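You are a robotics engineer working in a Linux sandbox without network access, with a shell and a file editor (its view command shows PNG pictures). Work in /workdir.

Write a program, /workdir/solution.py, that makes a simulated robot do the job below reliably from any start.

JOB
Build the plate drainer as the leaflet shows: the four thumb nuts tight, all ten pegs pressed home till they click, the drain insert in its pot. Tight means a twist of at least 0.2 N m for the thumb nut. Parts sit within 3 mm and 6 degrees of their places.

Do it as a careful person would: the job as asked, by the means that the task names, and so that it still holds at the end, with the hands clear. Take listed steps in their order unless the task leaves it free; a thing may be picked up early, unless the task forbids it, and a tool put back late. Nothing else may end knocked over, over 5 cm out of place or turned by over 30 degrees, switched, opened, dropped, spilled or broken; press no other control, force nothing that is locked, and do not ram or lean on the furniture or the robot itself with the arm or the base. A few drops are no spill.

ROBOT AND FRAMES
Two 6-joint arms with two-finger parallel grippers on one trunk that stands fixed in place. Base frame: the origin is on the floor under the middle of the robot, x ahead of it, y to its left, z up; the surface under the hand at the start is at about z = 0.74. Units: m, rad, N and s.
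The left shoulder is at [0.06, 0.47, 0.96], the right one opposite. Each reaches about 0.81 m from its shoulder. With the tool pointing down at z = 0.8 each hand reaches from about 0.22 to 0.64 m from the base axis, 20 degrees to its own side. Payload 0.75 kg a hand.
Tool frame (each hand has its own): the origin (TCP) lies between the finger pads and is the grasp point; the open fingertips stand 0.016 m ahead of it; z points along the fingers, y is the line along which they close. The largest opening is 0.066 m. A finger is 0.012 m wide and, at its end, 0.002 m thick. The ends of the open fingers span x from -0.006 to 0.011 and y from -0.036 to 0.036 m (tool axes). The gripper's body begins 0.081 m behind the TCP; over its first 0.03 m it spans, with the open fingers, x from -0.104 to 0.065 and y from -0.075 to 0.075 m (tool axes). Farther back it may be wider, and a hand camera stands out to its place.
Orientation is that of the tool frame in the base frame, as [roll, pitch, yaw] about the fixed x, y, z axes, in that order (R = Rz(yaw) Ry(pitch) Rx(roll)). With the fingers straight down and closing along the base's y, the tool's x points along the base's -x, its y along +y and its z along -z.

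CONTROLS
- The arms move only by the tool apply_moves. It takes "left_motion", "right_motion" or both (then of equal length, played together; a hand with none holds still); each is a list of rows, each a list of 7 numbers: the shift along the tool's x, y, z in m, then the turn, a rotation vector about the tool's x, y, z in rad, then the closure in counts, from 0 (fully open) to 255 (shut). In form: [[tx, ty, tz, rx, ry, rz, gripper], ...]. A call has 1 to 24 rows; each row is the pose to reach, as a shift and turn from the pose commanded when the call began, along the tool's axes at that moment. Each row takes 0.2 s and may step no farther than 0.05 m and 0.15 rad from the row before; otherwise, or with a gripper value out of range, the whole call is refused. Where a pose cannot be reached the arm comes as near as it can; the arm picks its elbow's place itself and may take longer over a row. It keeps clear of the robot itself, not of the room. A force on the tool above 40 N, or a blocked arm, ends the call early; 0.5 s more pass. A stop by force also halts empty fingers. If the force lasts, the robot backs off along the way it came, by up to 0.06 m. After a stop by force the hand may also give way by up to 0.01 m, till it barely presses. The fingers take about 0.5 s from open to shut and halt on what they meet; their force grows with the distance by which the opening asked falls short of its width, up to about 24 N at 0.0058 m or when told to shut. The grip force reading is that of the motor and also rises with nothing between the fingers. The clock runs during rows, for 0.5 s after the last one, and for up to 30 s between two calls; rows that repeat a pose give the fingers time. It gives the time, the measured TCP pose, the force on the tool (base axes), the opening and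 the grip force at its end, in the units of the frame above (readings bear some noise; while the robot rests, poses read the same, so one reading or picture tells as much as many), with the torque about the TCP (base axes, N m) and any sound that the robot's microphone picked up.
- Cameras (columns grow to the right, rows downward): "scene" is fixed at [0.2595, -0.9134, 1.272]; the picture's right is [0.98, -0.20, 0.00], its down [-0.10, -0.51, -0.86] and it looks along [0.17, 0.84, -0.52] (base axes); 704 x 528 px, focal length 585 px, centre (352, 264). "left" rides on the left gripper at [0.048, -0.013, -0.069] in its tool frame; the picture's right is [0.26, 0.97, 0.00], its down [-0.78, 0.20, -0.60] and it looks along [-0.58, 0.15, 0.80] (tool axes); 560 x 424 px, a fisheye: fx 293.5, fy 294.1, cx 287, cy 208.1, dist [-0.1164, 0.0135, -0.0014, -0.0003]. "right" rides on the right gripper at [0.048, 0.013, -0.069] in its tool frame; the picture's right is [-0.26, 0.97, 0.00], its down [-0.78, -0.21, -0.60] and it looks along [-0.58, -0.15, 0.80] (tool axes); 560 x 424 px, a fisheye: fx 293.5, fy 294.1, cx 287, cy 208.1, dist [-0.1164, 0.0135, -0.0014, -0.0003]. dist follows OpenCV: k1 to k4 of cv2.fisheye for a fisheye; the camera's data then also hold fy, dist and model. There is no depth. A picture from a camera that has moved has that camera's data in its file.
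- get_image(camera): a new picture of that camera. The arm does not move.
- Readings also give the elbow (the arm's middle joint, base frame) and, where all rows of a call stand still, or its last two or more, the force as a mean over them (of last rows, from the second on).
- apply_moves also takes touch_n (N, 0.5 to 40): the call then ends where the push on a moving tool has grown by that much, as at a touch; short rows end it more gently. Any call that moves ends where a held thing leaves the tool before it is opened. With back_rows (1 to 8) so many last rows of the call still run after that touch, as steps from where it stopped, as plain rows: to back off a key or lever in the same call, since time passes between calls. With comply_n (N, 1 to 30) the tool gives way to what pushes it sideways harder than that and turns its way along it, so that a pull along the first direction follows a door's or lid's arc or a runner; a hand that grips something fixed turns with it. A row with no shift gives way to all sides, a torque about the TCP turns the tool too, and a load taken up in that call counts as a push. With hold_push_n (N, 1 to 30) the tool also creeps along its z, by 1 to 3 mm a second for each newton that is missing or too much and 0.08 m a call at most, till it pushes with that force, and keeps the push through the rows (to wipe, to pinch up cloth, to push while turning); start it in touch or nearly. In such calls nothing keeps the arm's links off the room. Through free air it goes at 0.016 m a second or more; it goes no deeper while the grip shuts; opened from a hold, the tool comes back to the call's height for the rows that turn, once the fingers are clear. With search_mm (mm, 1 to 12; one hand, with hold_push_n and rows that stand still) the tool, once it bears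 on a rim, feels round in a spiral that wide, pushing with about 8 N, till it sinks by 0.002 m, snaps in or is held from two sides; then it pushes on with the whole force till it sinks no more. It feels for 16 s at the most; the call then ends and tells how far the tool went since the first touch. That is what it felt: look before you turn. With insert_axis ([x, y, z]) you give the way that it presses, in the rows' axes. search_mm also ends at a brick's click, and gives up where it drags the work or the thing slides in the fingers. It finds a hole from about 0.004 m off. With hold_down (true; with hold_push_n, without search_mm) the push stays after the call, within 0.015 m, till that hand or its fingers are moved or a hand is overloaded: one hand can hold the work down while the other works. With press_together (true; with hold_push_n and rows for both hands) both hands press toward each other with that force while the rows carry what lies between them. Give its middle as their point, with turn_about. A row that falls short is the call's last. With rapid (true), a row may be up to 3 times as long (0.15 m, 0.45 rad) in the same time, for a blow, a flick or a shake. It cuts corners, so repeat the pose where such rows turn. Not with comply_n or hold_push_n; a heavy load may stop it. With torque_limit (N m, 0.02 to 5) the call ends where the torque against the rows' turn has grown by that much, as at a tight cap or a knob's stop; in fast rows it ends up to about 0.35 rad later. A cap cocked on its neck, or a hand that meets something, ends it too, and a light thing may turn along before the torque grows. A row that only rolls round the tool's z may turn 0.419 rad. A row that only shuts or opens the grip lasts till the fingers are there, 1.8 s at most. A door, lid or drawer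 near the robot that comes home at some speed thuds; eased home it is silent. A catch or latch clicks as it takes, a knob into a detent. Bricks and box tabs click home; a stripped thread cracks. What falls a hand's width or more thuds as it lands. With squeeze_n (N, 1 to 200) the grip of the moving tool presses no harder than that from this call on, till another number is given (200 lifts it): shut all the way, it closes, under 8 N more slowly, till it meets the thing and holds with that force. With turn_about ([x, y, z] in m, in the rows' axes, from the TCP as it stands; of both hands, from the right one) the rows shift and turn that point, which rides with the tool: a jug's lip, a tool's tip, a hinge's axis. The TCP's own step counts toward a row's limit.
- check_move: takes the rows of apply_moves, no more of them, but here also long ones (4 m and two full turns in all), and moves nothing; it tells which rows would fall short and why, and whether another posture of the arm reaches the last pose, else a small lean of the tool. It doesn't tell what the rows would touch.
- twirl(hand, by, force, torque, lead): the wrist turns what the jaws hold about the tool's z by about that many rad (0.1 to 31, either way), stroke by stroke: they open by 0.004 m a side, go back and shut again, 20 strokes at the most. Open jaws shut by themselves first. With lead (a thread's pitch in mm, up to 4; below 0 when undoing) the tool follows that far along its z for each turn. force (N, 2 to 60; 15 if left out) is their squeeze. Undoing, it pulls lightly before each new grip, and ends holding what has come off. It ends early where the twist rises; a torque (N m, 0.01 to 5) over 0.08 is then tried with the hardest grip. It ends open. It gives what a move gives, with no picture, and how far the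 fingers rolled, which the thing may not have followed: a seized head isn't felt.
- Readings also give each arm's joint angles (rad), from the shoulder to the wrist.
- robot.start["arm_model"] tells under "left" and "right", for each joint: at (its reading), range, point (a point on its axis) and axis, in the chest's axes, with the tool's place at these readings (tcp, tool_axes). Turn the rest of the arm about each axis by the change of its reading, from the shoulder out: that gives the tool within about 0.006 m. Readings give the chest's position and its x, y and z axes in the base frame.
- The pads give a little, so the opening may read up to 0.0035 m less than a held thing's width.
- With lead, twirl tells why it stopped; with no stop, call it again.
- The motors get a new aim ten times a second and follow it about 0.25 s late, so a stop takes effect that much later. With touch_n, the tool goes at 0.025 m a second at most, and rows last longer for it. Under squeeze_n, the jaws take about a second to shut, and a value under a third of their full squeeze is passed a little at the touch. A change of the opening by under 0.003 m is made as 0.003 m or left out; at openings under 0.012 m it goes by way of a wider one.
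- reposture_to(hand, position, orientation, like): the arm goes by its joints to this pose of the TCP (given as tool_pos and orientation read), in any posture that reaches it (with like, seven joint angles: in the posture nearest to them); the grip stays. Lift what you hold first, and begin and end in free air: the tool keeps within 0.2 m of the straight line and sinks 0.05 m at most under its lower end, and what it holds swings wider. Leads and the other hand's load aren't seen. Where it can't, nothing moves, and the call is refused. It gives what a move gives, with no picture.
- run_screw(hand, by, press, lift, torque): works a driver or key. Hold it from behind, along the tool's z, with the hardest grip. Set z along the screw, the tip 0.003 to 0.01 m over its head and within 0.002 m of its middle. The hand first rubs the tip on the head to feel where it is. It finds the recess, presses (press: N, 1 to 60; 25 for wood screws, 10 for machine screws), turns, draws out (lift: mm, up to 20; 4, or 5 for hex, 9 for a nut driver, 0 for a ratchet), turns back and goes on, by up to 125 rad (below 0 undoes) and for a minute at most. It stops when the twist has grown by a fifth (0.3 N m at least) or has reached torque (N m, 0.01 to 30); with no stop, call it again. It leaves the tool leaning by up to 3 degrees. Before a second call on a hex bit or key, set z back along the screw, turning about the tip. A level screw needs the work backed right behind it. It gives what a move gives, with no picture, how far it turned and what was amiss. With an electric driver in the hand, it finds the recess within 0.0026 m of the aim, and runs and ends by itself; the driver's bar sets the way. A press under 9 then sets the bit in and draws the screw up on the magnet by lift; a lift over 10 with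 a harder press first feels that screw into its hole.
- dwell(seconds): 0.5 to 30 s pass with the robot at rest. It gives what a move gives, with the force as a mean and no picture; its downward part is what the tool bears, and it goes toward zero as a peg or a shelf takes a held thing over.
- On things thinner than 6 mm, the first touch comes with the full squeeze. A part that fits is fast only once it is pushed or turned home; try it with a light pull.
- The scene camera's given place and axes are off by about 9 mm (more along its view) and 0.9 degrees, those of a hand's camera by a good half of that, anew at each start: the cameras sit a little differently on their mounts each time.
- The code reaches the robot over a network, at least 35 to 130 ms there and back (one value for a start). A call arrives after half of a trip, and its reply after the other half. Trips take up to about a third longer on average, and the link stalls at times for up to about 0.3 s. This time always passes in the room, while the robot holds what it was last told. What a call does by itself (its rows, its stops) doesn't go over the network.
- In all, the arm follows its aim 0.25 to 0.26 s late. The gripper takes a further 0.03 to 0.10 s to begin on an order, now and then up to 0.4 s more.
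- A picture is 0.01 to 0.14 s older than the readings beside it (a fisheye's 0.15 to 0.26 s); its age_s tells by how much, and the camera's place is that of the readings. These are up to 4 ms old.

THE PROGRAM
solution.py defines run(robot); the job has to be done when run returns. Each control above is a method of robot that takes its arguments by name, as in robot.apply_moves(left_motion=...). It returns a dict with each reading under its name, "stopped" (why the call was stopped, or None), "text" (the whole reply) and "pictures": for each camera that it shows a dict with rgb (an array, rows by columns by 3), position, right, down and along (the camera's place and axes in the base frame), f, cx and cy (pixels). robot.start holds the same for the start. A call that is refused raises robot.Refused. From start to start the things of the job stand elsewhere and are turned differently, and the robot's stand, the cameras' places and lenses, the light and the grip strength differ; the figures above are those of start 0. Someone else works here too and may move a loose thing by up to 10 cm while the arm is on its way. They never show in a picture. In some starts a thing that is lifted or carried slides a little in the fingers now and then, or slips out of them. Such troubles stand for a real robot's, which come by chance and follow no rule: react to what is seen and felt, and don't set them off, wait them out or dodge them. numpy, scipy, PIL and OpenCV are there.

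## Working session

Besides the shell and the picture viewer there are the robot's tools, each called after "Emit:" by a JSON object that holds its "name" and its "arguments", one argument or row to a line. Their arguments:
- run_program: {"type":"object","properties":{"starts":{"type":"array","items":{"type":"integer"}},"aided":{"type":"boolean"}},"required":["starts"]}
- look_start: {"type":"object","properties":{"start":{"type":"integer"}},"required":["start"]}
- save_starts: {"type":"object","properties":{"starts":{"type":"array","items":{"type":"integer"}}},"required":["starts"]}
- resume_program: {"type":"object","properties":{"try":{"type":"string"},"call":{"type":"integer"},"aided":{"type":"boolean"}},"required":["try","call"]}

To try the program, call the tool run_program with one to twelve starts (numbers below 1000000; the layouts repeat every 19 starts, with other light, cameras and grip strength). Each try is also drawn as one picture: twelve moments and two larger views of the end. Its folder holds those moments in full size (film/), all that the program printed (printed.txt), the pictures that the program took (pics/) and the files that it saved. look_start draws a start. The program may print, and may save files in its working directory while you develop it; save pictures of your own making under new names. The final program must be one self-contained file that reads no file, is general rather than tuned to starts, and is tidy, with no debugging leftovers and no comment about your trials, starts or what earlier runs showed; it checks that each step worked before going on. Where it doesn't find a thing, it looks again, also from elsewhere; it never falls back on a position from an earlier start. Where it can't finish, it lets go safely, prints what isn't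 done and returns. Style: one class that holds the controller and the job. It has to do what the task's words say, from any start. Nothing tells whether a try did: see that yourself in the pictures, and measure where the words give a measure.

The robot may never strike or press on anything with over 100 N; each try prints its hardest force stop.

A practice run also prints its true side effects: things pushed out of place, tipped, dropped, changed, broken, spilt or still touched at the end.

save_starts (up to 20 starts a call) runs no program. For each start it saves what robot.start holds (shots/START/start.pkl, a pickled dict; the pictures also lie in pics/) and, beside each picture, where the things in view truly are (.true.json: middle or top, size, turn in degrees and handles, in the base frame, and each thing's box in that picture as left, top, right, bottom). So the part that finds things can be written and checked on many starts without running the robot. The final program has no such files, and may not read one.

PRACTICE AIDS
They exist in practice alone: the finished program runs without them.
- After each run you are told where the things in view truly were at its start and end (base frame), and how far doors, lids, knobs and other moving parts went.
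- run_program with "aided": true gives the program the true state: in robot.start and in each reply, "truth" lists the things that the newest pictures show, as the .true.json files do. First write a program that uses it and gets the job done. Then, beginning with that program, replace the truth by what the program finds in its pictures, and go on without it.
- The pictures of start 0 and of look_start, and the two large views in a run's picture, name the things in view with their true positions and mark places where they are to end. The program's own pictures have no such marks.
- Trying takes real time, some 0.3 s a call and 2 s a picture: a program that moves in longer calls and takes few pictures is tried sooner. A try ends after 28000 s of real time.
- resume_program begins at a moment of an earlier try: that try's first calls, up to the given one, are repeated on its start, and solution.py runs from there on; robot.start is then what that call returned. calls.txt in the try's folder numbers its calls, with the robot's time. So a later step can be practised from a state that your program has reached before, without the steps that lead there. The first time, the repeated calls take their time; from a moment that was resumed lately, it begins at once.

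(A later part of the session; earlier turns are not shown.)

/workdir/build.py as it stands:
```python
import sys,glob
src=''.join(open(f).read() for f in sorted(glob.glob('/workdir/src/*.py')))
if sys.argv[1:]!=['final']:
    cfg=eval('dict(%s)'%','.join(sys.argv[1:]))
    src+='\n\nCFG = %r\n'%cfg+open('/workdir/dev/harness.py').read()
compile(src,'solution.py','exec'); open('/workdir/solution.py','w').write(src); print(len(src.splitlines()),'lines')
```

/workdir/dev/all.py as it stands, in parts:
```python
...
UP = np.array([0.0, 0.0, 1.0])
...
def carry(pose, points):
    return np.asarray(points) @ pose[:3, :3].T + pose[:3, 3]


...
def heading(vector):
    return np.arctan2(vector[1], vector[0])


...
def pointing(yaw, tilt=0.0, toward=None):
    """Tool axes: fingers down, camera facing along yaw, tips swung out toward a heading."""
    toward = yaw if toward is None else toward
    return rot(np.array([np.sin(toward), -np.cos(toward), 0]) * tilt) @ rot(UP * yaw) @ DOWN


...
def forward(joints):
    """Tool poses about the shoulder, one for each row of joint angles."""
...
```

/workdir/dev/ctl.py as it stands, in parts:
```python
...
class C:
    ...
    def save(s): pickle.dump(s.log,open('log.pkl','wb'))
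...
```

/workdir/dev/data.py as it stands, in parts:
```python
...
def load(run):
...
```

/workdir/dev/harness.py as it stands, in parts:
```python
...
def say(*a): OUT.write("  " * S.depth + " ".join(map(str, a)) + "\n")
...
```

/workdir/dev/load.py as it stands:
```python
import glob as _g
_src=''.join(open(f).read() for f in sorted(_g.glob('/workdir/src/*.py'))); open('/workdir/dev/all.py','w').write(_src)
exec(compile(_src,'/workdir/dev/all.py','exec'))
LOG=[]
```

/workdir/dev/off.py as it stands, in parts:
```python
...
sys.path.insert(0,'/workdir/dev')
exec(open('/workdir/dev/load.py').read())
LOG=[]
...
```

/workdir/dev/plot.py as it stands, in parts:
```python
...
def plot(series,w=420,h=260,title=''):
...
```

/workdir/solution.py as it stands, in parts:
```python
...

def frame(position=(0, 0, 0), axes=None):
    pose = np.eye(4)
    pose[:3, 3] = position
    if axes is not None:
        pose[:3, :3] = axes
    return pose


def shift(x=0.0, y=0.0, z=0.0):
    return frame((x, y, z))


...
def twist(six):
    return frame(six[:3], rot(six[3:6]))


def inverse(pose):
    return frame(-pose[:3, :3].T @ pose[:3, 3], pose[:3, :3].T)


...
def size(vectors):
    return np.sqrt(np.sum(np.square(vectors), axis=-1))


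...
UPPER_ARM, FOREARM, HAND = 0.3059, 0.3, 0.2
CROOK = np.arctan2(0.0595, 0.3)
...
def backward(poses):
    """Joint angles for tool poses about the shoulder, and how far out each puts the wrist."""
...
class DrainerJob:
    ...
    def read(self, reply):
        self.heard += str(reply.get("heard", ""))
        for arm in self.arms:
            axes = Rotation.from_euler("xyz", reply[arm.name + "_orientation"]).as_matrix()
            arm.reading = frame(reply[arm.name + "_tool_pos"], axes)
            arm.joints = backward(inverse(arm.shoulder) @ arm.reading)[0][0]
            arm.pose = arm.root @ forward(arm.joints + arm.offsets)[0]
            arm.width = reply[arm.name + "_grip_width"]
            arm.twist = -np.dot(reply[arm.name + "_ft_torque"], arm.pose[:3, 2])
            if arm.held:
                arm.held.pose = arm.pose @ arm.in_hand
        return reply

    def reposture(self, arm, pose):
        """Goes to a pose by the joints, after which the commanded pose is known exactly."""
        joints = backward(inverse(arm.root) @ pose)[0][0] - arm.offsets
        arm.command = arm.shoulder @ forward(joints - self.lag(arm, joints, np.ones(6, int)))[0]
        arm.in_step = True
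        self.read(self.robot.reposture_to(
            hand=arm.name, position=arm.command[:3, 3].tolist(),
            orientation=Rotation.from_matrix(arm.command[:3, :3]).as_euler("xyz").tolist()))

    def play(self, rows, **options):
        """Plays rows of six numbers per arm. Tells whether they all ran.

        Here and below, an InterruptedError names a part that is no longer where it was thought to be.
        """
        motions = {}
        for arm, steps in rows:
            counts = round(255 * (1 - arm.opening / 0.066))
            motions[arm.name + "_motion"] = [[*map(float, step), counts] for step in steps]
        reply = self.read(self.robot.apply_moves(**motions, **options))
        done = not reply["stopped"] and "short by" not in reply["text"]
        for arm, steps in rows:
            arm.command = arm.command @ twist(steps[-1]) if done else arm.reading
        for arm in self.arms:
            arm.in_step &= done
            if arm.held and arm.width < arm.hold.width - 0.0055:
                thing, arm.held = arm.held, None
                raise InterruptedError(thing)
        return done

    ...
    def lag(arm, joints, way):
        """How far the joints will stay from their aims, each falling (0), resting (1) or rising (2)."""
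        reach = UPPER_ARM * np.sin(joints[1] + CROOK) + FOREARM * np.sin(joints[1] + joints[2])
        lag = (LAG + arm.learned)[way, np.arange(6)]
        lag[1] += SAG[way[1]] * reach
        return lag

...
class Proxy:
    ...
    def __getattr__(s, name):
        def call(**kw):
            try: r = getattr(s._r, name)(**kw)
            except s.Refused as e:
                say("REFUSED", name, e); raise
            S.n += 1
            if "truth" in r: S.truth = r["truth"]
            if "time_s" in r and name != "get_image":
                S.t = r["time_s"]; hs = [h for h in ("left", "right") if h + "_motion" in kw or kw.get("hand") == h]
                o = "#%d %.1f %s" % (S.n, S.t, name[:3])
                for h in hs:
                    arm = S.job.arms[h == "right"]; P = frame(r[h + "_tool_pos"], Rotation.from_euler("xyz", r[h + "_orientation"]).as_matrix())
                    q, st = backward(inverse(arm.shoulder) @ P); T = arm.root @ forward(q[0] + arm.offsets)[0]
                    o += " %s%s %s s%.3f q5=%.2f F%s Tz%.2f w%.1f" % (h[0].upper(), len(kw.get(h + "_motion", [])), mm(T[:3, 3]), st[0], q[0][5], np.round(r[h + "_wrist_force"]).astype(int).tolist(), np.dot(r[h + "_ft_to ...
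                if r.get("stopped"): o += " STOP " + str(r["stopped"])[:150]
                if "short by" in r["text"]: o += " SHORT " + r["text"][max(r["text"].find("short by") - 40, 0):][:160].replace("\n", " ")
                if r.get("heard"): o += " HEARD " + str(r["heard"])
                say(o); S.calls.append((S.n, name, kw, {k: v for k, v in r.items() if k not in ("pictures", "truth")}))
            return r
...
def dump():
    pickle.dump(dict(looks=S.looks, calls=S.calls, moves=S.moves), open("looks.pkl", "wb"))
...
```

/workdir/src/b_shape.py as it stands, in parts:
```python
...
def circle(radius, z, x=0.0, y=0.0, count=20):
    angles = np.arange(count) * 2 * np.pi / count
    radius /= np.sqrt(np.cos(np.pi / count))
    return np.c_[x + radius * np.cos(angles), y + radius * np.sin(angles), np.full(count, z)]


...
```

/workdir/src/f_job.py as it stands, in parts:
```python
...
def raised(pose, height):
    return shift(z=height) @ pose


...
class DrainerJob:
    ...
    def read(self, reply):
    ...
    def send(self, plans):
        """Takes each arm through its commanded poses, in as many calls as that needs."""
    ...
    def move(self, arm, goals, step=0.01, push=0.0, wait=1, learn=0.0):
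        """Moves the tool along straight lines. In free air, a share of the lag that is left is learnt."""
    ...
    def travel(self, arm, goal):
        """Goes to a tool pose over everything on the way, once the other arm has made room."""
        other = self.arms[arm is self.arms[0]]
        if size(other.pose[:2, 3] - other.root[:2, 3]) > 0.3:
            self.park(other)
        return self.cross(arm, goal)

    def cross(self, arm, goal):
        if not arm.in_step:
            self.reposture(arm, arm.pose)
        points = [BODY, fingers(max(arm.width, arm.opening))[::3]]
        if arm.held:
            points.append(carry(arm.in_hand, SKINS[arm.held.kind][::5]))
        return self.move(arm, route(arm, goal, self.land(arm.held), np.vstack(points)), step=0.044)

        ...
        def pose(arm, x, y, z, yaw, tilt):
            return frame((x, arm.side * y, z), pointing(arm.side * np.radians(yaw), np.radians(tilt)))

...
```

```bash
cd /workdir && dev/lg 031_start19 'line_up' 400 | grep -v -e '^- ' -e '^>' | sed 's/ q.*Tz[^ ]* w[^ ]*//; s/inhand.*) //' | cut -c1-120 | head -130
```

```text
#226 349.1 R5 (422.6,78.8,858.3) s0.565 e(-0.8,-1.6,-5.0) 022200
#228 351.6 R8 (422.1,80.2,857.8) s0.572 e(-0.8,-0.8,3.9) 022200
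X 0 aim (0.0,0.0) down (-0.8,-0.8,-0.1)
X   touch True d (-3.8,-2.5,0.2) plane (-3.8,-2.4) axis (27.7,7.4) 0.503
#230 353.5 R5 (420.8,80.0,860.8) s0.573 e(-2.1,-1.1,-3.1) 022000
#232 356.0 R8 (426.1,84.0,857.3) s0.574 e(2.0,2.2,4.8) 022000
X 1 aim (-0.0,0.0) down (2.0,2.2,0.8)
X   touch True d (1.0,0.6,-1.0) plane (0.6,0.2) axis (19.5,20.2) 0.525
#234 357.8 R5 (423.7,83.7,857.3) s0.574 e(-0.3,1.9,-5.2) 022001
#236 359.7 R5 (423.1,82.5,857.1) s0.559 e(-0.4,1.0,-6.8) 022200
#238 362.3 R9 (424.5,81.4,856.7) s0.553 e(1.4,0.3,2.8) 022200
X 2 aim (-0.0,-0.0) down (1.4,0.3,-1.2)
X   touch True d (-2.4,-1.8,-0.5) plane (-2.6,-2.1) axis (47.3,26.5) 0.644
#240 364.4 R6 (428.4,77.4,861.0) s0.554 e(5.3,-3.7,-2.9) 022200
#242 367.0 R9 (423.4,80.8,855.8) s0.543 e(0.1,-0.4,2.7) 022200
X 3 aim (0.0,-0.0) down (0.1,-0.4,-1.3)
X   touch True d (0.5,-0.1,-1.7) plane (-0.4,-1.1) axis (-1.3,-5.1) 0.637
#244 369.1 R6 (422.7,80.4,856.7) s0.545 e(-0.6,-0.8,-6.4) 022200
#246 371.8 R9 (423.2,80.9,856.6) s0.542 e(0.3,-0.2,3.0) 022200
X 4 aim (0.0,-0.0) down (0.3,-0.2,-1.0)
X   touch True d (-1.1,-2.5,-1.1) plane (-1.7,-3.1) axis (25.9,35.7) 0.696
#248 373.9 R6 (422.7,79.8,859.6) s0.542 e(-0.1,-1.3,-4.0) 022200
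#250 376.3 R8 (423.2,81.4,857.2) s0.535 e(0.6,0.7,3.6) 022200
X 5 aim (0.0,0.0) down (0.6,0.7,-0.4)
X   touch True d (1.0,1.3,-0.8) plane (0.6,0.8) axis (3.3,4.4) 0.699
#252 378.3 R5 (422.3,78.2,857.7) s0.535 e(-0.4,-2.5,-5.9) 022200
#254 381.0 R9 (423.2,80.6,859.5) s0.533 e(1.0,0.5,5.8) 022200
X 6 aim (-0.0,0.0) down (1.0,0.5,1.8)
X   touch True d (1.9,1.3,1.3) plane (2.6,2.1) axis (-1.5,0.7) 0.704
#256 382.8 R5 (421.7,79.7,863.8) s0.533 e(-0.5,-0.3,0.0) 022200
#258 385.1 R7 (422.5,80.3,861.1) s0.530 e(0.7,1.3,7.0) 022200
X 7 aim (-0.0,-0.0) down (0.7,1.3,3.0)
X   touch True d (0.2,0.5,5.4) plane (3.3,3.9) axis (-10.3,-10.1) 0.703
#260 386.9 R5 (420.0,78.2,859.4) s0.530 e(-1.8,-0.8,-4.7) 022200
#262 389.0 R5 (421.7,79.1,863.1) s0.531 e(-0.1,0.1,-1.0) 022200
#264 390.9 R4 (420.3,79.2,863.9) s0.532 e(-1.5,0.2,-0.2) 022200
#266 392.8 R4 (421.3,79.6,863.4) s0.531 e(-0.5,0.6,-0.7) 022200
```

```bash
cd /workdir && ./py - <<'E'
import pickle,numpy as np,zlib,sys
np.set_printoptions(precision=1,suppress=True,linewidth=200)
D=pickle.load(open('runs/031_start19/looks.pkl','rb'))
for m in D['moves']:
    print(m['n'],m['way'],'q',m['q'][1:3].round(2)*100,'lag',(m['q']-m['aim'])*1000,'err',(m['q']-m['want'])*1000,'dq',((m['q']-m['q0'])*1000).round()[:3],m['e'][:3]*1000)
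J=pickle.loads(zlib.decompress(open('runs/027_start19/ck/217.pkl','rb').read()))
for a in J['arms']: print(a.learned*1000)
E
grep -A3 "line_up" runs/029_start19/log.txt | head -5 | cut -c1-150
```

```text
218 [0 2 2 2 0 0] q [ 63. 138.] lag [-0.4  9.7 -1.4 -3.4  1.9  2.6] err [-3.   6.2  1.1 -0.4 -3.1 -1.2] dq [-424.  -89.  168.] [ 0.3 -1.3 -3. ]
220 [2 2 2 1 0 0] q [ 65. 138.] lag [-4.2  6.6 -4.2  0.1  1.9  2.5] err [-1.6  3.1 -1.7  0.1 -3.1 -1.3] dq [ 0. 16.  4.] [ 1.  -0.3 -1.3]
221 [2 2 2 1 0 0] q [ 70. 140.] lag [-5.   9.  -9.5 -2.3  8.7  1.5] err [-1.9  4.6 -6.4 -2.3  4.6 -1.9] dq [-0. 51. 15.] [ 1.1 -0.9 -0.4]
223 [1 0 0 1 2 2] q [ 64. 137.] lag [-0.1 46.7 12.4 -2.4 -7.8 -8.9] err [ 0.2  3.9 -1.6 -2.4 -3.8 -5.1] dq [  0. -61. -30.] [ 0.8 -0.1 -1.7]
225 [2 2 0 0 0 2] q [85. 92.] lag [-1.1 -3.  32.3  0.9 -3.2 -4.6] err [ 2.  -7.4 18.3 -2.1 -7.3 -0.8] dq [ 589.  216. -449.] [-2.1 -1.4 -1.6]
226 [0 2 2 2 0 0] q [88. 94.] lag [ 1.9  5.7  9.7 -1.4 -4.4 -0.5] err [-0.7  1.3 12.8  1.6 -8.5 -3.9] dq [-3. 27. 20.] [-0.8 -1.6 -5. ]
228 [0 2 2 2 0 0] q [91. 87.] lag [ 2.1 -5.   7.1 -0.5  3.8  2. ] err [ -0.1 -10.2   6.6   1.5   3.4   0.9] dq [ -5.  30. -67.] [-0.8 -0.8  3.9]
230 [0 2 2 0 0 0] q [91. 86.] lag [ 5.3  4.9  8.9 -2.5  1.2  7.2] err [ 3.1 -0.3  8.3 -5.5  0.7  6.2] dq [  3.  -1. -12.] [-2.1 -1.1 -3.1]
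232 [0 2 2 0 0 0] q [92. 85.] lag [  3.1   7.5 -14.    0.6   7.4   8. ] err [ -1.    2.5 -18.2   0.9   6.5   3.3] dq [  0.  16. -11.] [2.  2.2 4.8]
234 [0 2 2 0 0 1] q [92. 85.] lag [ 7.1 16.   1.2 -4.8 -9.3  7.4] err [  3.1  11.   -2.9  -4.5 -10.2   7. ] dq [ 4. -2.  2.] [-0.3  1.9 -5.2]
236 [0 2 2 2 0 0] q [86. 99.] lag [  6.8  27.8 -15.4  -0.1   8.7   3.5] err [  0.9  19.1 -17.8   1.9  11.4  -1.1] dq [ -0. -59. 140.] [-0.4  1.  -6.8]
238 [0 2 2 2 0 0] q [ 84. 104.] lag [ 4.5 10.3 -5.6  1.3  3.1  4.4] err [-1.9 -1.9 -4.5  2.2  2.2  0.4] dq [ -2. -19.  50.] [1.4 0.3 2.8]
240 [0 2 2 2 0 0] q [ 84. 103.] lag [-4.1 18.3 -4.6  2.7  3.6 -8. ] err [-10.5   6.1  -3.4   3.6   2.7 -12. ] dq [-9. -5. -8.] [ 5.3 -3.7 -2.9]
242 [0 2 2 2 0 0] q [ 82. 111.] lag [ 2.2 10.7 -2.8  3.   7.1  3.3] err [-0.7 -5.1  0.4  1.7  4.6  2.9] dq [ 17. -21.  81.] [ 0.1 -0.4  2.7]
244 [0 2 2 2 0 0] q [ 82. 110.] lag [ 3.  25.7 -4.1  0.5  4.2  2.8] err [ 0.2  9.9 -0.8 -0.8  1.7  2.4] dq [ 1.  1. -9.] [-0.6 -0.8 -6.4]
246 [0 2 2 2 0 0] q [ 81. 113.] lag [ 1.5 13.5 -1.3  6.   3.2 -0.8] err [-1.4 -5.9  2.4  5.2 -0.3 -2.7] dq [-2. -6. 22.] [ 0.3 -0.2  3. ]
248 [0 2 2 2 0 0] q [ 81. 112.] lag [ 2.6 23.4  0.5 -2.3  1.1 -0.1] err [-0.4  4.   4.3 -3.1 -2.4 -2. ] dq [ 1. -5. -6.] [-0.1 -1.3 -4. ]
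250 [0 2 2 2 0 0] q [ 80. 117.] lag [  4.1  17.5  -3.2 -11.8   2.6  14. ] err [  1.4  -4.3  -2.1 -10.8   0.5  13.3] dq [  0. -11.  53.] [0.6 0.7 3.6]
252 [0 2 2 2 0 0] q [ 79. 117.] lag [ 0.7 28.   1.6  1.7  8.  -1.4] err [-2.   6.1  2.8  2.7  5.9 -2. ] dq [-3. -5. -2.] [-0.4 -2.5 -5.9]
254 [0 2 2 2 0 0] q [ 79. 119.] lag [ 1.6 17.9 -2.9 -6.  10.2  7.5] err [ 0.1 -7.5 -3.4 -6.6  4.5  8. ] dq [ 3. -5. 18.] [1.  0.5 5.8]
256 [0 2 2 2 0 0] q [ 78. 119.] lag [ 2.1 24.   2.3 -1.5  6.9  4.6] err [ 0.6 -1.4  1.8 -2.1  1.2  5.1] dq [ 1. -9. -2.] [-0.5 -0.3  0. ]
258 [0 2 2 2 0 0] q [ 78. 121.] lag [  3.3  15.1  -0.4 -10.7   6.6  13.7] err [  1.4  -9.5  -1.9 -10.    0.2  11.2] dq [ 0.  0. 19.] [0.7 1.3 7. ]
260 [0 2 2 2 0 0] q [ 78. 121.] lag [  4.8  27.9   9.6 -11.2   0.9  15.7] err [  3.    3.3   8.  -10.5  -5.5  13.2] dq [ 2. -3.  3.] [-1.8 -0.8 -4.7]
262 [0 2 2 2 0 0] q [ 77. 120.] lag [ 3.9 28.   6.2 -4.7 -0.1  3.8] err [ 0.3  1.5  1.1 -0.4 -3.2 -2.3] dq [-3. -2. -7.] [-0.1  0.1 -1. ]
264 [0 2 2 2 0 0] q [ 77. 120.] lag [ 4.2 28.4  1.2  7.4 12.7 -2.6] err [ 0.4  0.9 -4.7 11.9 11.5 -7.3] dq [ 0. -1. -6.] [-1.5  0.2 -0.2]
266 [0 2 2 2 0 0] q [ 77. 120.] lag [ 5.  29.8  2.2  1.1  3.4  0.1] err [ 0.9  1.8 -0.9  2.  -1.4 -1.1] dq [0. 1. 4.] [-0.5  0.6 -0.7]
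[[0. 0. 0. 0. 0. 0.]
 [0. 0. 0. 0. 0. 0.]
 [0. 0. 0. 0. 0. 0.]]
[[0. 0. 0. 0. 0. 0.]
 [0. 0. 0. 0. 0. 0.]
 [0. 0. 0. 0. 0. 0.]]
    > line_up right peg 1 of the far row (423.6,80.7,843.8)l29
      #226 349.0 app R5 (423.2,79.6,860.3) s0.566 q5=-0.02 F[2, 3, 4] Tz0.09 w10.6
      - holding right = True 
      look #227
--
```

```bash
cd /workdir && cat > dev/t7.py <<'E'
import sys,glob,os,pickle,zlib
exec(open('/workdir/dev/load.py').read())
np.set_printoptions(precision=1,suppress=True,linewidth=200)
rows=[]
P=lambda r,h: frame(r[h+'_tool_pos'],Rotation.from_euler('xyz',r[h+'_orientation']).as_matrix())
for f in sorted(glob.glob('runs/0[23]*/looks.pkl')):
    D=pickle.load(open(f,'rb')); run=f.split('/')[1]; cmd={}; last={}
    src=open(f'runs/{run}/solution.py').read(); cfg=eval(src[src.index('CFG = ')+6:].split('\n')[0])
    if cfg.get('resume'):
        J=pickle.loads(zlib.decompress(open(cfg['resume'],'rb').read()))
        for a in J['arms']: cmd[a.name]=a.command; last[a.name]=a.joints
    for n,name,kw,r in D['calls']:
        for h,s in (('left',1),('right',-1)):
            sh=inverse(shift(.06,s*.47,.96)); q=backward(sh@P(r,h))[0][0]
            if name=='reposture_to' and kw['hand']==h: cmd[h]=frame(kw['position'],Rotation.from_euler('xyz',kw['orientation']).as_matrix())
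            if r.get('stopped') or 'short by' in r['text']: cmd.pop(h,None)
            elif h+'_motion' in kw and h in cmd:
                path=np.array([cmd[h]]+[cmd[h]@twist(np.array(x[:6])) for x in kw[h+'_motion']]); cmd[h]=path[-1]; A=backward(sh@path)[0]
                rows.append(dict(run=run,n=n,h=h,A=A,q=q,q0=last[h],F=r[h+'_wrist_force'],w=r[h+'_grip_width'],T=sh@P(r,h)))
            last[h]=q
pickle.dump(rows,open('dev/cache/lag.pkl','wb')); print(len(rows))
import matplotlib; matplotlib.use('Agg'); import matplotlib.pyplot as plt
fig,ax=plt.subplots(2,3,figsize=(16,10))
for j,a in zip(range(5),ax.flat):
    for m in rows:
        A=m['A'][:,j]; dq=m['q'][j]-m['q0'][j]
        if abs(dq)<.012 or len(A)<4: continue
        d=np.diff(A)*np.sign(dq)
        if d[1:].min()<-.002: continue
        q=m['q']; e=UPPER_ARM*np.sin(q[1]+CROOK); w=e+FOREARM*np.sin(q[1]+q[2]); t=size(m['T'][:2,3]-.1*m['T'][:2,2])
        x=[t,t,t-e,t-w,t-w][j]
        a.plot(x,1000*(q[j]-A[-1]),('o' if m['h']=='left' else '+'),color='r' if dq>0 else 'b',ms=3+3*(abs(dq)>.15),alpha=.5)
    a.set_title(str(j)); a.grid()
plt.tight_layout(); plt.savefig('v/s.png',dpi=90)
E
./py dev/t7.py
```

```text
1631Traceback (most recent call last):
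  File "/workdir/dev/t7.py", line 22, in <module>
    import matplotlib; matplotlib.use('Agg'); import matplotlib.pyplot as plt
    ^^^^^^^^^^^^^^^^^
ModuleNotFoundError: No module named 'matplotlib'
```

```bash
cd /workdir && cat > dev/plot.py <<'E'
import cv2,numpy as np
def scatter(pts,title='',W=520,H=420,ylim=None):
    """pts: (x,y,colour,radius)"""
    im=np.full((H,W,3),255,np.uint8); x=np.array([p[0] for p in pts]); y=np.array([p[1] for p in pts])
    x0,x1=x.min(),x.max()+1e-9; y0,y1=ylim or (np.percentile(y,.3)-2,np.percentile(y,99.7)+2)
    X=lambda v:int(45+(v-x0)/(x1-x0)*(W-55)); Y=lambda v:int(H-25-(v-y0)/(y1-y0)*(H-45))
    st=10**np.floor(np.log10((y1-y0)/3)); st*=5 if (y1-y0)/st>16 else 1
    for v in np.arange(np.ceil(y0/st)*st,y1,st): cv2.line(im,(45,Y(v)),(W,Y(v)),(220,220,220)); cv2.putText(im,'%g'%round(v,4),(2,Y(v)+4),0,.4,(0,0,0))
    for v in np.linspace(x0,x1,6): cv2.putText(im,'%.2f'%v,(X(v)-20,H-6),0,.4,(0,0,0))
    for a,b,c,r in pts: cv2.circle(im,(X(a),Y(b)),r,c,1)
    cv2.putText(im,title,(50,14),0,.5,(0,0,0)); return im
def grid(ims,c,f='/workdir/v/s.png'):
    ims=ims+[np.zeros_like(ims[0])]*(-len(ims)%c); cv2.imwrite(f,np.vstack([np.hstack(ims[i:i+c]) for i in range(0,len(ims),c)]))
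E
cat > dev/t8.py <<'E'
import sys,pickle; sys.path.insert(0,'dev')
exec(open('/workdir/dev/load.py').read())
from plot import *
rows=pickle.load(open('dev/cache/lag.pkl','rb')); ims=[]
for j in range(6):
    pts=[]
    for m in rows:
        A=m['A'][:,j]; dq=m['q'][j]-m['q0'][j]
        if abs(dq)<.012 or len(A)<4: continue
        d=np.diff(A)*np.sign(dq)
        if d[len(d)//2:].min()<-.002 or d[-3:].sum()<.003: continue
        q=m['q']; e=UPPER_ARM*np.sin(q[1]+CROOK); w=e+FOREARM*np.sin(q[1]+q[2]); t=size(m['T'][:2,3]-.1*m['T'][:2,2])
        x=[t,t,t-e,t-w,t-w,t][j]; big=abs(dq)>.15
        pts.append((x,1000*(q[j]-A[-1]),((0,0,255) if not big else (0,160,255)) if dq>0 else ((255,0,0) if not big else (0,160,0)),2+(m['h']=='left')*2))
    ims.append(scatter(pts,'joint %d'%j))
grid(ims,3)
E
./py dev/t8.py
```

```text
(no output)
```

View /workdir/v/s.png

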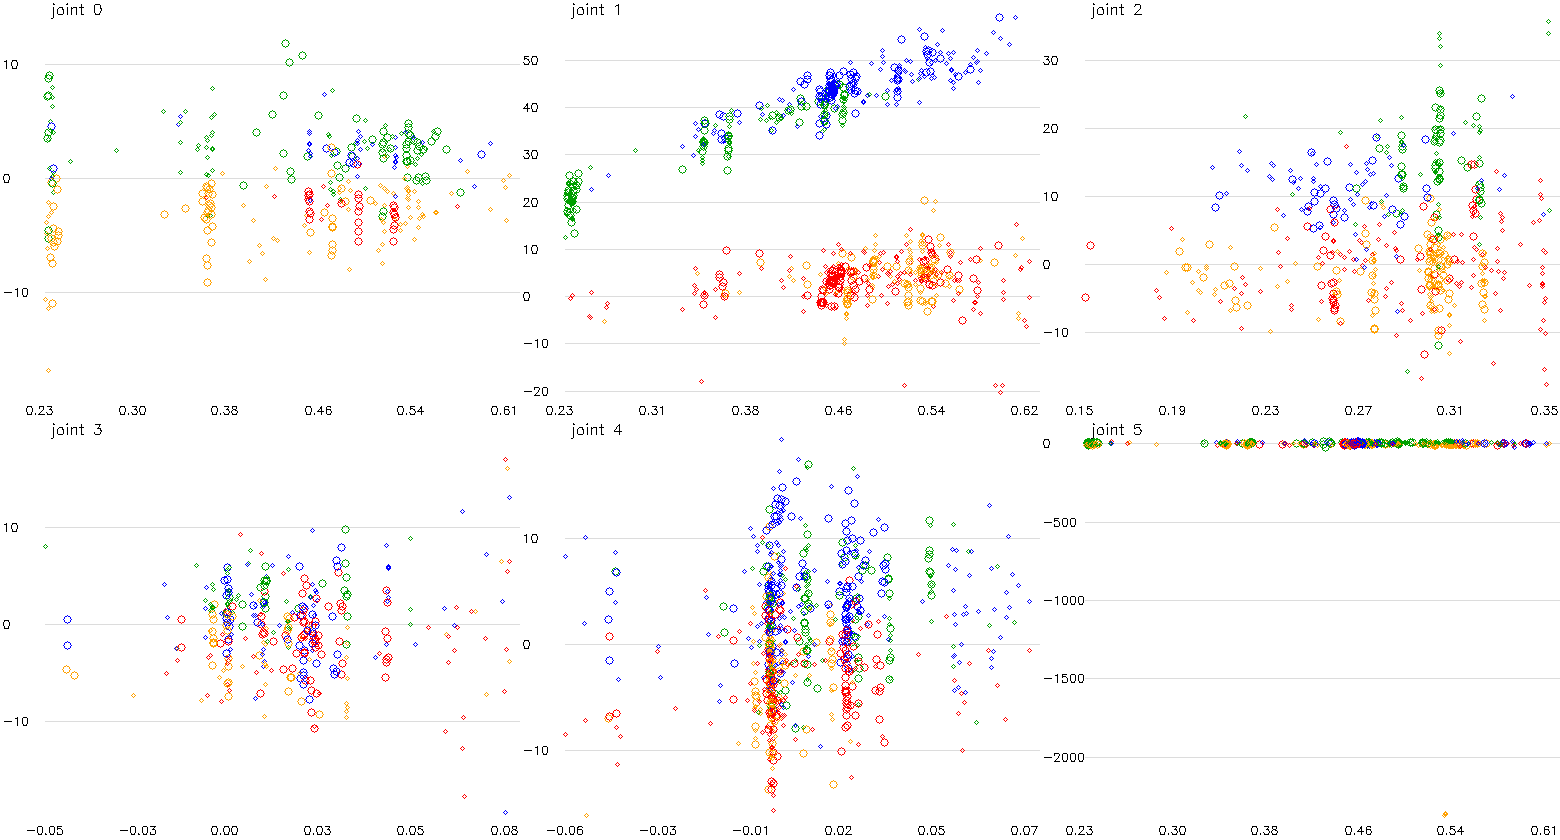

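```bash
cd /workdir && cat > ex/land.py <<'E'
arm=job.arms[1]; rng=np.random.default_rng(0)
seat=job.open_seats[0]
for name,xy,tilt in (('far',(.422,.080),.52),('mid',(.34,-.03),.26)):
    out=heading(np.array(xy)-arm.root[:2,3]); tool=frame((*xy,.88),pointing(out,tilt)); o=np.array([np.cos(out),np.sin(out),0]); B=np.array([o,np.cross(UP,o),UP])
    foot=carry(inverse(tool),tool[:3,3]-UP*.073)
    err=lambda goal:B@(carry(arm.pose,foot)-carry(goal,foot))*1000
    job.travel(arm,raised(tool,.02))
    for mode in ('one','two','shoulder','long'):
        R=[]
        for k in range(7):
            job.move(arm,[raised(arm.pose,tool[2,3]+.012-arm.pose[2,3])],step=.01)
            beside=frame(.002*B[1]); e1=np.zeros(3)
            if mode=='one': job.move(arm,[beside@raised(tool,.009),raised(tool,.004),tool],step=.0045)
            elif mode=='long':
                job.move(arm,[beside@beside@raised(tool,.009),raised(tool,.004),tool],step=.002,wait=0)
            else:
                job.move(arm,[beside@raised(tool,.009),raised(tool,.003)],step=.0045); e1=err(raised(tool,.003))
                if mode=='two': job.move(arm,[tool],step=.0045)
                else:
                    aim=arm.joints-job.lag(arm,arm.joints,np.array([1,2,1,1,1,1]))+[0,.005,0,0,0,0]
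                    job.send([(arm,[arm.shoulder@forward(aim)[0]]*2)])
            R.append(np.r_[e1,err(tool)])
        R=np.array(R); say('X',name,mode,'mean',R.mean(0).round(2),'sd',R.std(0,ddof=1).round(2),'sd diff',(R[:,3:]-R[:,:3]).std(0,ddof=1).round(2))
E
python3 build.py "resume='/workdir/runs/027_start19/ck/217.pkl'" "script='/workdir/ex/land.py'"
```

```text
1865 lines
```

Emit:
{"name": "resume_program", "arguments": {
  "try": "027_start19",
  "call": 217
}}

```text
start 19: the program ran to its end; ended at 532 s after 142 calls; force stops 0; side effects: none; picture: runs/032_start19/film.png
truly, at the start (base frame, m): drainer base middle [0.523, -0.039, 0.764], turned -96.0 degrees; short bearer middle [0.327, -0.031, 0.748], turned 66.0 degrees; peg rail middle [0.477, 0.285, 0.759], turned -2.0 degrees; short bearer middle [0.554, 0.216, 0.758], turned -2.0 degrees; peg rail middle [0.52, 0.363, 0.759], turned 11.0 degrees; cutlery pot middle [0.312, -0.386, 0.786], turned 99.0 degrees; drain insert middle [0.354, -0.294, 0.8], turned 57.0 degrees; thumb nut middle [0.447, -0.513, 0.747], turned -42.0 degrees; thumb nut middle [0.337, -0.21, 0.747], turned -84.0 degrees; thumb nut middle [0.608, -0.245, 0.751], turned -2.0 degrees; thumb nut middle [0.396, -0.486, 0.747], turned 95.0 degrees; plate peg middle [0.425, -0.279, 0.792], turned -90.0 degrees; plate peg middle [0.425, -0.317, 0.792], turned -90.0 degrees; plate peg middle [0.425, -0.355, 0.792], turned -90.0 degrees; plate peg middle [0.425, -0.393, 0.792], turned -90.0 degrees; plate peg middle [0.425, -0.431, 0.792], turned -90.0 degrees
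truly, at the end (base frame, m): drainer base middle [0.379, -0.022, 0.764], turned -91.0 degrees; short bearer middle [0.377, -0.088, 0.754], turned -1.0 degrees; peg rail middle [0.335, 0.017, 0.771], turned -91.0 degrees; short bearer middle [0.381, 0.121, 0.754], turned -1.0 degrees; peg rail middle [0.424, 0.015, 0.771], turned -91.0 degrees; cutlery pot middle [0.312, -0.386, 0.786], turned 99.0 degrees; drain insert middle [0.354, -0.294, 0.8], turned 57.0 degrees; thumb nut middle [0.447, -0.513, 0.747], turned -42.0 degrees; thumb nut middle [0.337, -0.21, 0.747], turned -84.0 degrees; thumb nut middle [0.608, -0.245, 0.751], turned -2.0 degrees; thumb nut middle [0.423, -0.089, 0.787], turned 116.0 degrees; plate peg middle [0.425, -0.279, 0.792], turned -90.0 degrees; plate peg middle [0.425, -0.317, 0.792], turned -90.0 degrees; plate peg middle [0.425, -0.355, 0.792], turned -90.0 degrees; plate peg middle [0.425, -0.393, 0.792], turned -90.0 degrees; plate peg middle [0.425, -0.431, 0.792], turned -90.0 degrees
calls 359 sim 532 wall 229
```

```bash
cd /workdir && grep "^X" runs/032_start19/log.txt; tail -3 runs/032_start19/log.txt
```

```text
X far one mean [ 0.    0.    0.   -2.   -0.15 -5.41] sd [0.   0.   0.   1.02 1.39 2.03] sd diff [1.02 1.39 2.03]
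X far two mean [-0.62 -0.3  -2.86 -0.6   0.14 -1.55] sd [0.92 0.88 1.17 0.61 0.81 1.38] sd diff [1.15 1.5  1.61]
X far shoulder mean [-1.61  0.38 -4.66 -3.01  0.51 -8.41] sd [0.76 1.08 1.64 0.89 0.93 3.82] sd diff [0.44 0.2  2.65]
X far long mean [ 0.    0.    0.   -2.68 -0.27 -5.47] sd [0.   0.   0.   1.31 1.25 2.14] sd diff [1.31 1.25 2.14]
X mid one mean [ 0.    0.    0.   -0.47 -0.23 -0.92] sd [0.   0.   0.   0.17 1.28 0.59] sd diff [0.17 1.28 0.59]
X mid two mean [-0.83 -0.04 -0.25 -0.1  -0.08 -0.17] sd [1.14 0.94 0.71 1.07 0.61 1.13] sd diff [0.86 0.51 1.72]
X mid shoulder mean [-1.19  0.29 -1.08 -1.83  0.29 -0.53] sd [1.23 1.29 1.14 0.97 1.34 2.21] sd diff [0.69 0.16 1.46]
X mid long mean [ 0.    0.    0.   -1.1   0.22 -0.53] sd [0.   0.   0.   0.76 0.61 0.99] sd diff [0.76 0.61 0.99]
#359 532.3 app R10 (339.7,-30.2,880.6) s0.484 q5=0.05 F[1, 2, 3] Tz-0.04 w37.3
   e(-0.3,-0.2,0.6) 022100
X mid long mean [ 0.    0.    0.   -1.1   0.22 -0.53] sd [0.   0.   0.   0.76 0.61 0.99] sd diff [0.76 0.61 0.99]
```

```bash
cd /workdir && cat > ex/land.py <<'E'
arm=job.arms[1]; rng=np.random.default_rng(0); R=[]
for name,xy,tilt in (('far',(.422,.080),.52),('mid',(.34,-.03),.26)):
    out=heading(np.array(xy)-arm.root[:2,3]); tool=frame((*xy,.90),pointing(out,tilt))
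    job.travel(arm,tool); home=arm.joints
    for k in range(70):
        q0=arm.joints; mid=job.lag(arm,q0,np.ones(6,int))
        d=rng.uniform(0,1,6)*[.009,0,.022,0,.014,0]*np.where(rng.uniform(-.012,.012,6)>q0-home,1,-1)*(rng.uniform(0,1,6)<.7)
        aim=q0-mid+d; job.send([(arm,[arm.shoulder@forward(aim)[0]]*(1+k%2))])
        R.append(np.r_[name=='far',k%2,d,arm.joints-q0])
np.save('steps.npy',np.array(R))
E
python3 build.py "resume='/workdir/runs/027_start19/ck/217.pkl'" "script='/workdir/ex/land.py'"
```

```text
1865 lines
```

Emit:
{"name": "resume_program", "arguments": {
  "try": "027_start19",
  "call": 217
}}

```text
start 19: the program ran to its end; ended at 465 s after 142 calls; force stops 0; side effects: none; picture: runs/033_start19/film.png
truly, at the start (base frame, m): drainer base middle [0.523, -0.039, 0.764], turned -96.0 degrees; short bearer middle [0.327, -0.031, 0.748], turned 66.0 degrees; peg rail middle [0.477, 0.285, 0.759], turned -2.0 degrees; short bearer middle [0.554, 0.216, 0.758], turned -2.0 degrees; peg rail middle [0.52, 0.363, 0.759], turned 11.0 degrees; cutlery pot middle [0.312, -0.386, 0.786], turned 99.0 degrees; drain insert middle [0.354, -0.294, 0.8], turned 57.0 degrees; thumb nut middle [0.447, -0.513, 0.747], turned -42.0 degrees; thumb nut middle [0.337, -0.21, 0.747], turned -84.0 degrees; thumb nut middle [0.608, -0.245, 0.751], turned -2.0 degrees; thumb nut middle [0.396, -0.486, 0.747], turned 95.0 degrees; plate peg middle [0.425, -0.279, 0.792], turned -90.0 degrees; plate peg middle [0.425, -0.317, 0.792], turned -90.0 degrees; plate peg middle [0.425, -0.355, 0.792], turned -90.0 degrees; plate peg middle [0.425, -0.393, 0.792], turned -90.0 degrees; plate peg middle [0.425, -0.431, 0.792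], turned -90.0 degrees
truly, at the end (base frame, m): drainer base middle [0.379, -0.022, 0.764], turned -91.0 degrees; short bearer middle [0.377, -0.088, 0.754], turned -1.0 degrees; peg rail middle [0.335, 0.017, 0.771], turned -91.0 degrees; short bearer middle [0.381, 0.121, 0.754], turned -1.0 degrees; peg rail middle [0.424, 0.015, 0.771], turned -91.0 degrees; cutlery pot middle [0.312, -0.386, 0.786], turned 99.0 degrees; drain insert middle [0.354, -0.294, 0.8], turned 57.0 degrees; thumb nut middle [0.447, -0.513, 0.747], turned -42.0 degrees; thumb nut middle [0.337, -0.21, 0.747], turned -84.0 degrees; thumb nut middle [0.608, -0.245, 0.751], turned -2.0 degrees; thumb nut middle [0.423, -0.089, 0.787], turned 116.0 degrees; plate peg middle [0.425, -0.279, 0.792], turned -90.0 degrees; plate peg middle [0.425, -0.317, 0.792], turned -90.0 degrees; plate peg middle [0.425, -0.355, 0.792], turned -90.0 degrees; plate peg middle [0.425, -0.393, 0.792], turned -90.0 degrees; plate peg middle [0.425, -0.431, 0.792], turned -90.0 degrees
calls 359 sim 465 wall 150
```

```bash
cd /workdir && ./py - <<'E'
import sys; sys.path.insert(0,'dev')
from plot import *
np.set_printoptions(precision=2,suppress=True,linewidth=200)
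R=np.load('runs/033_start19/steps.npy'); ims=[]
for j in (0,2,4):
    ims.append(scatter([(1000*r[2+j],1000*r[8+j],(0,0,255) if r[0] else (255,0,0),2+2*int(r[1])) for r in R],'joint %d'%j))
for j in (1,3,5):
    ims.append(scatter([(i,1000*r[8+j],(0,0,255) if r[0] else (255,0,0),2+2*int(r[1])) for i,r in enumerate(R)],'joint %d rest'%j))
grid(ims,3)
E
```

```text
(no output)
```

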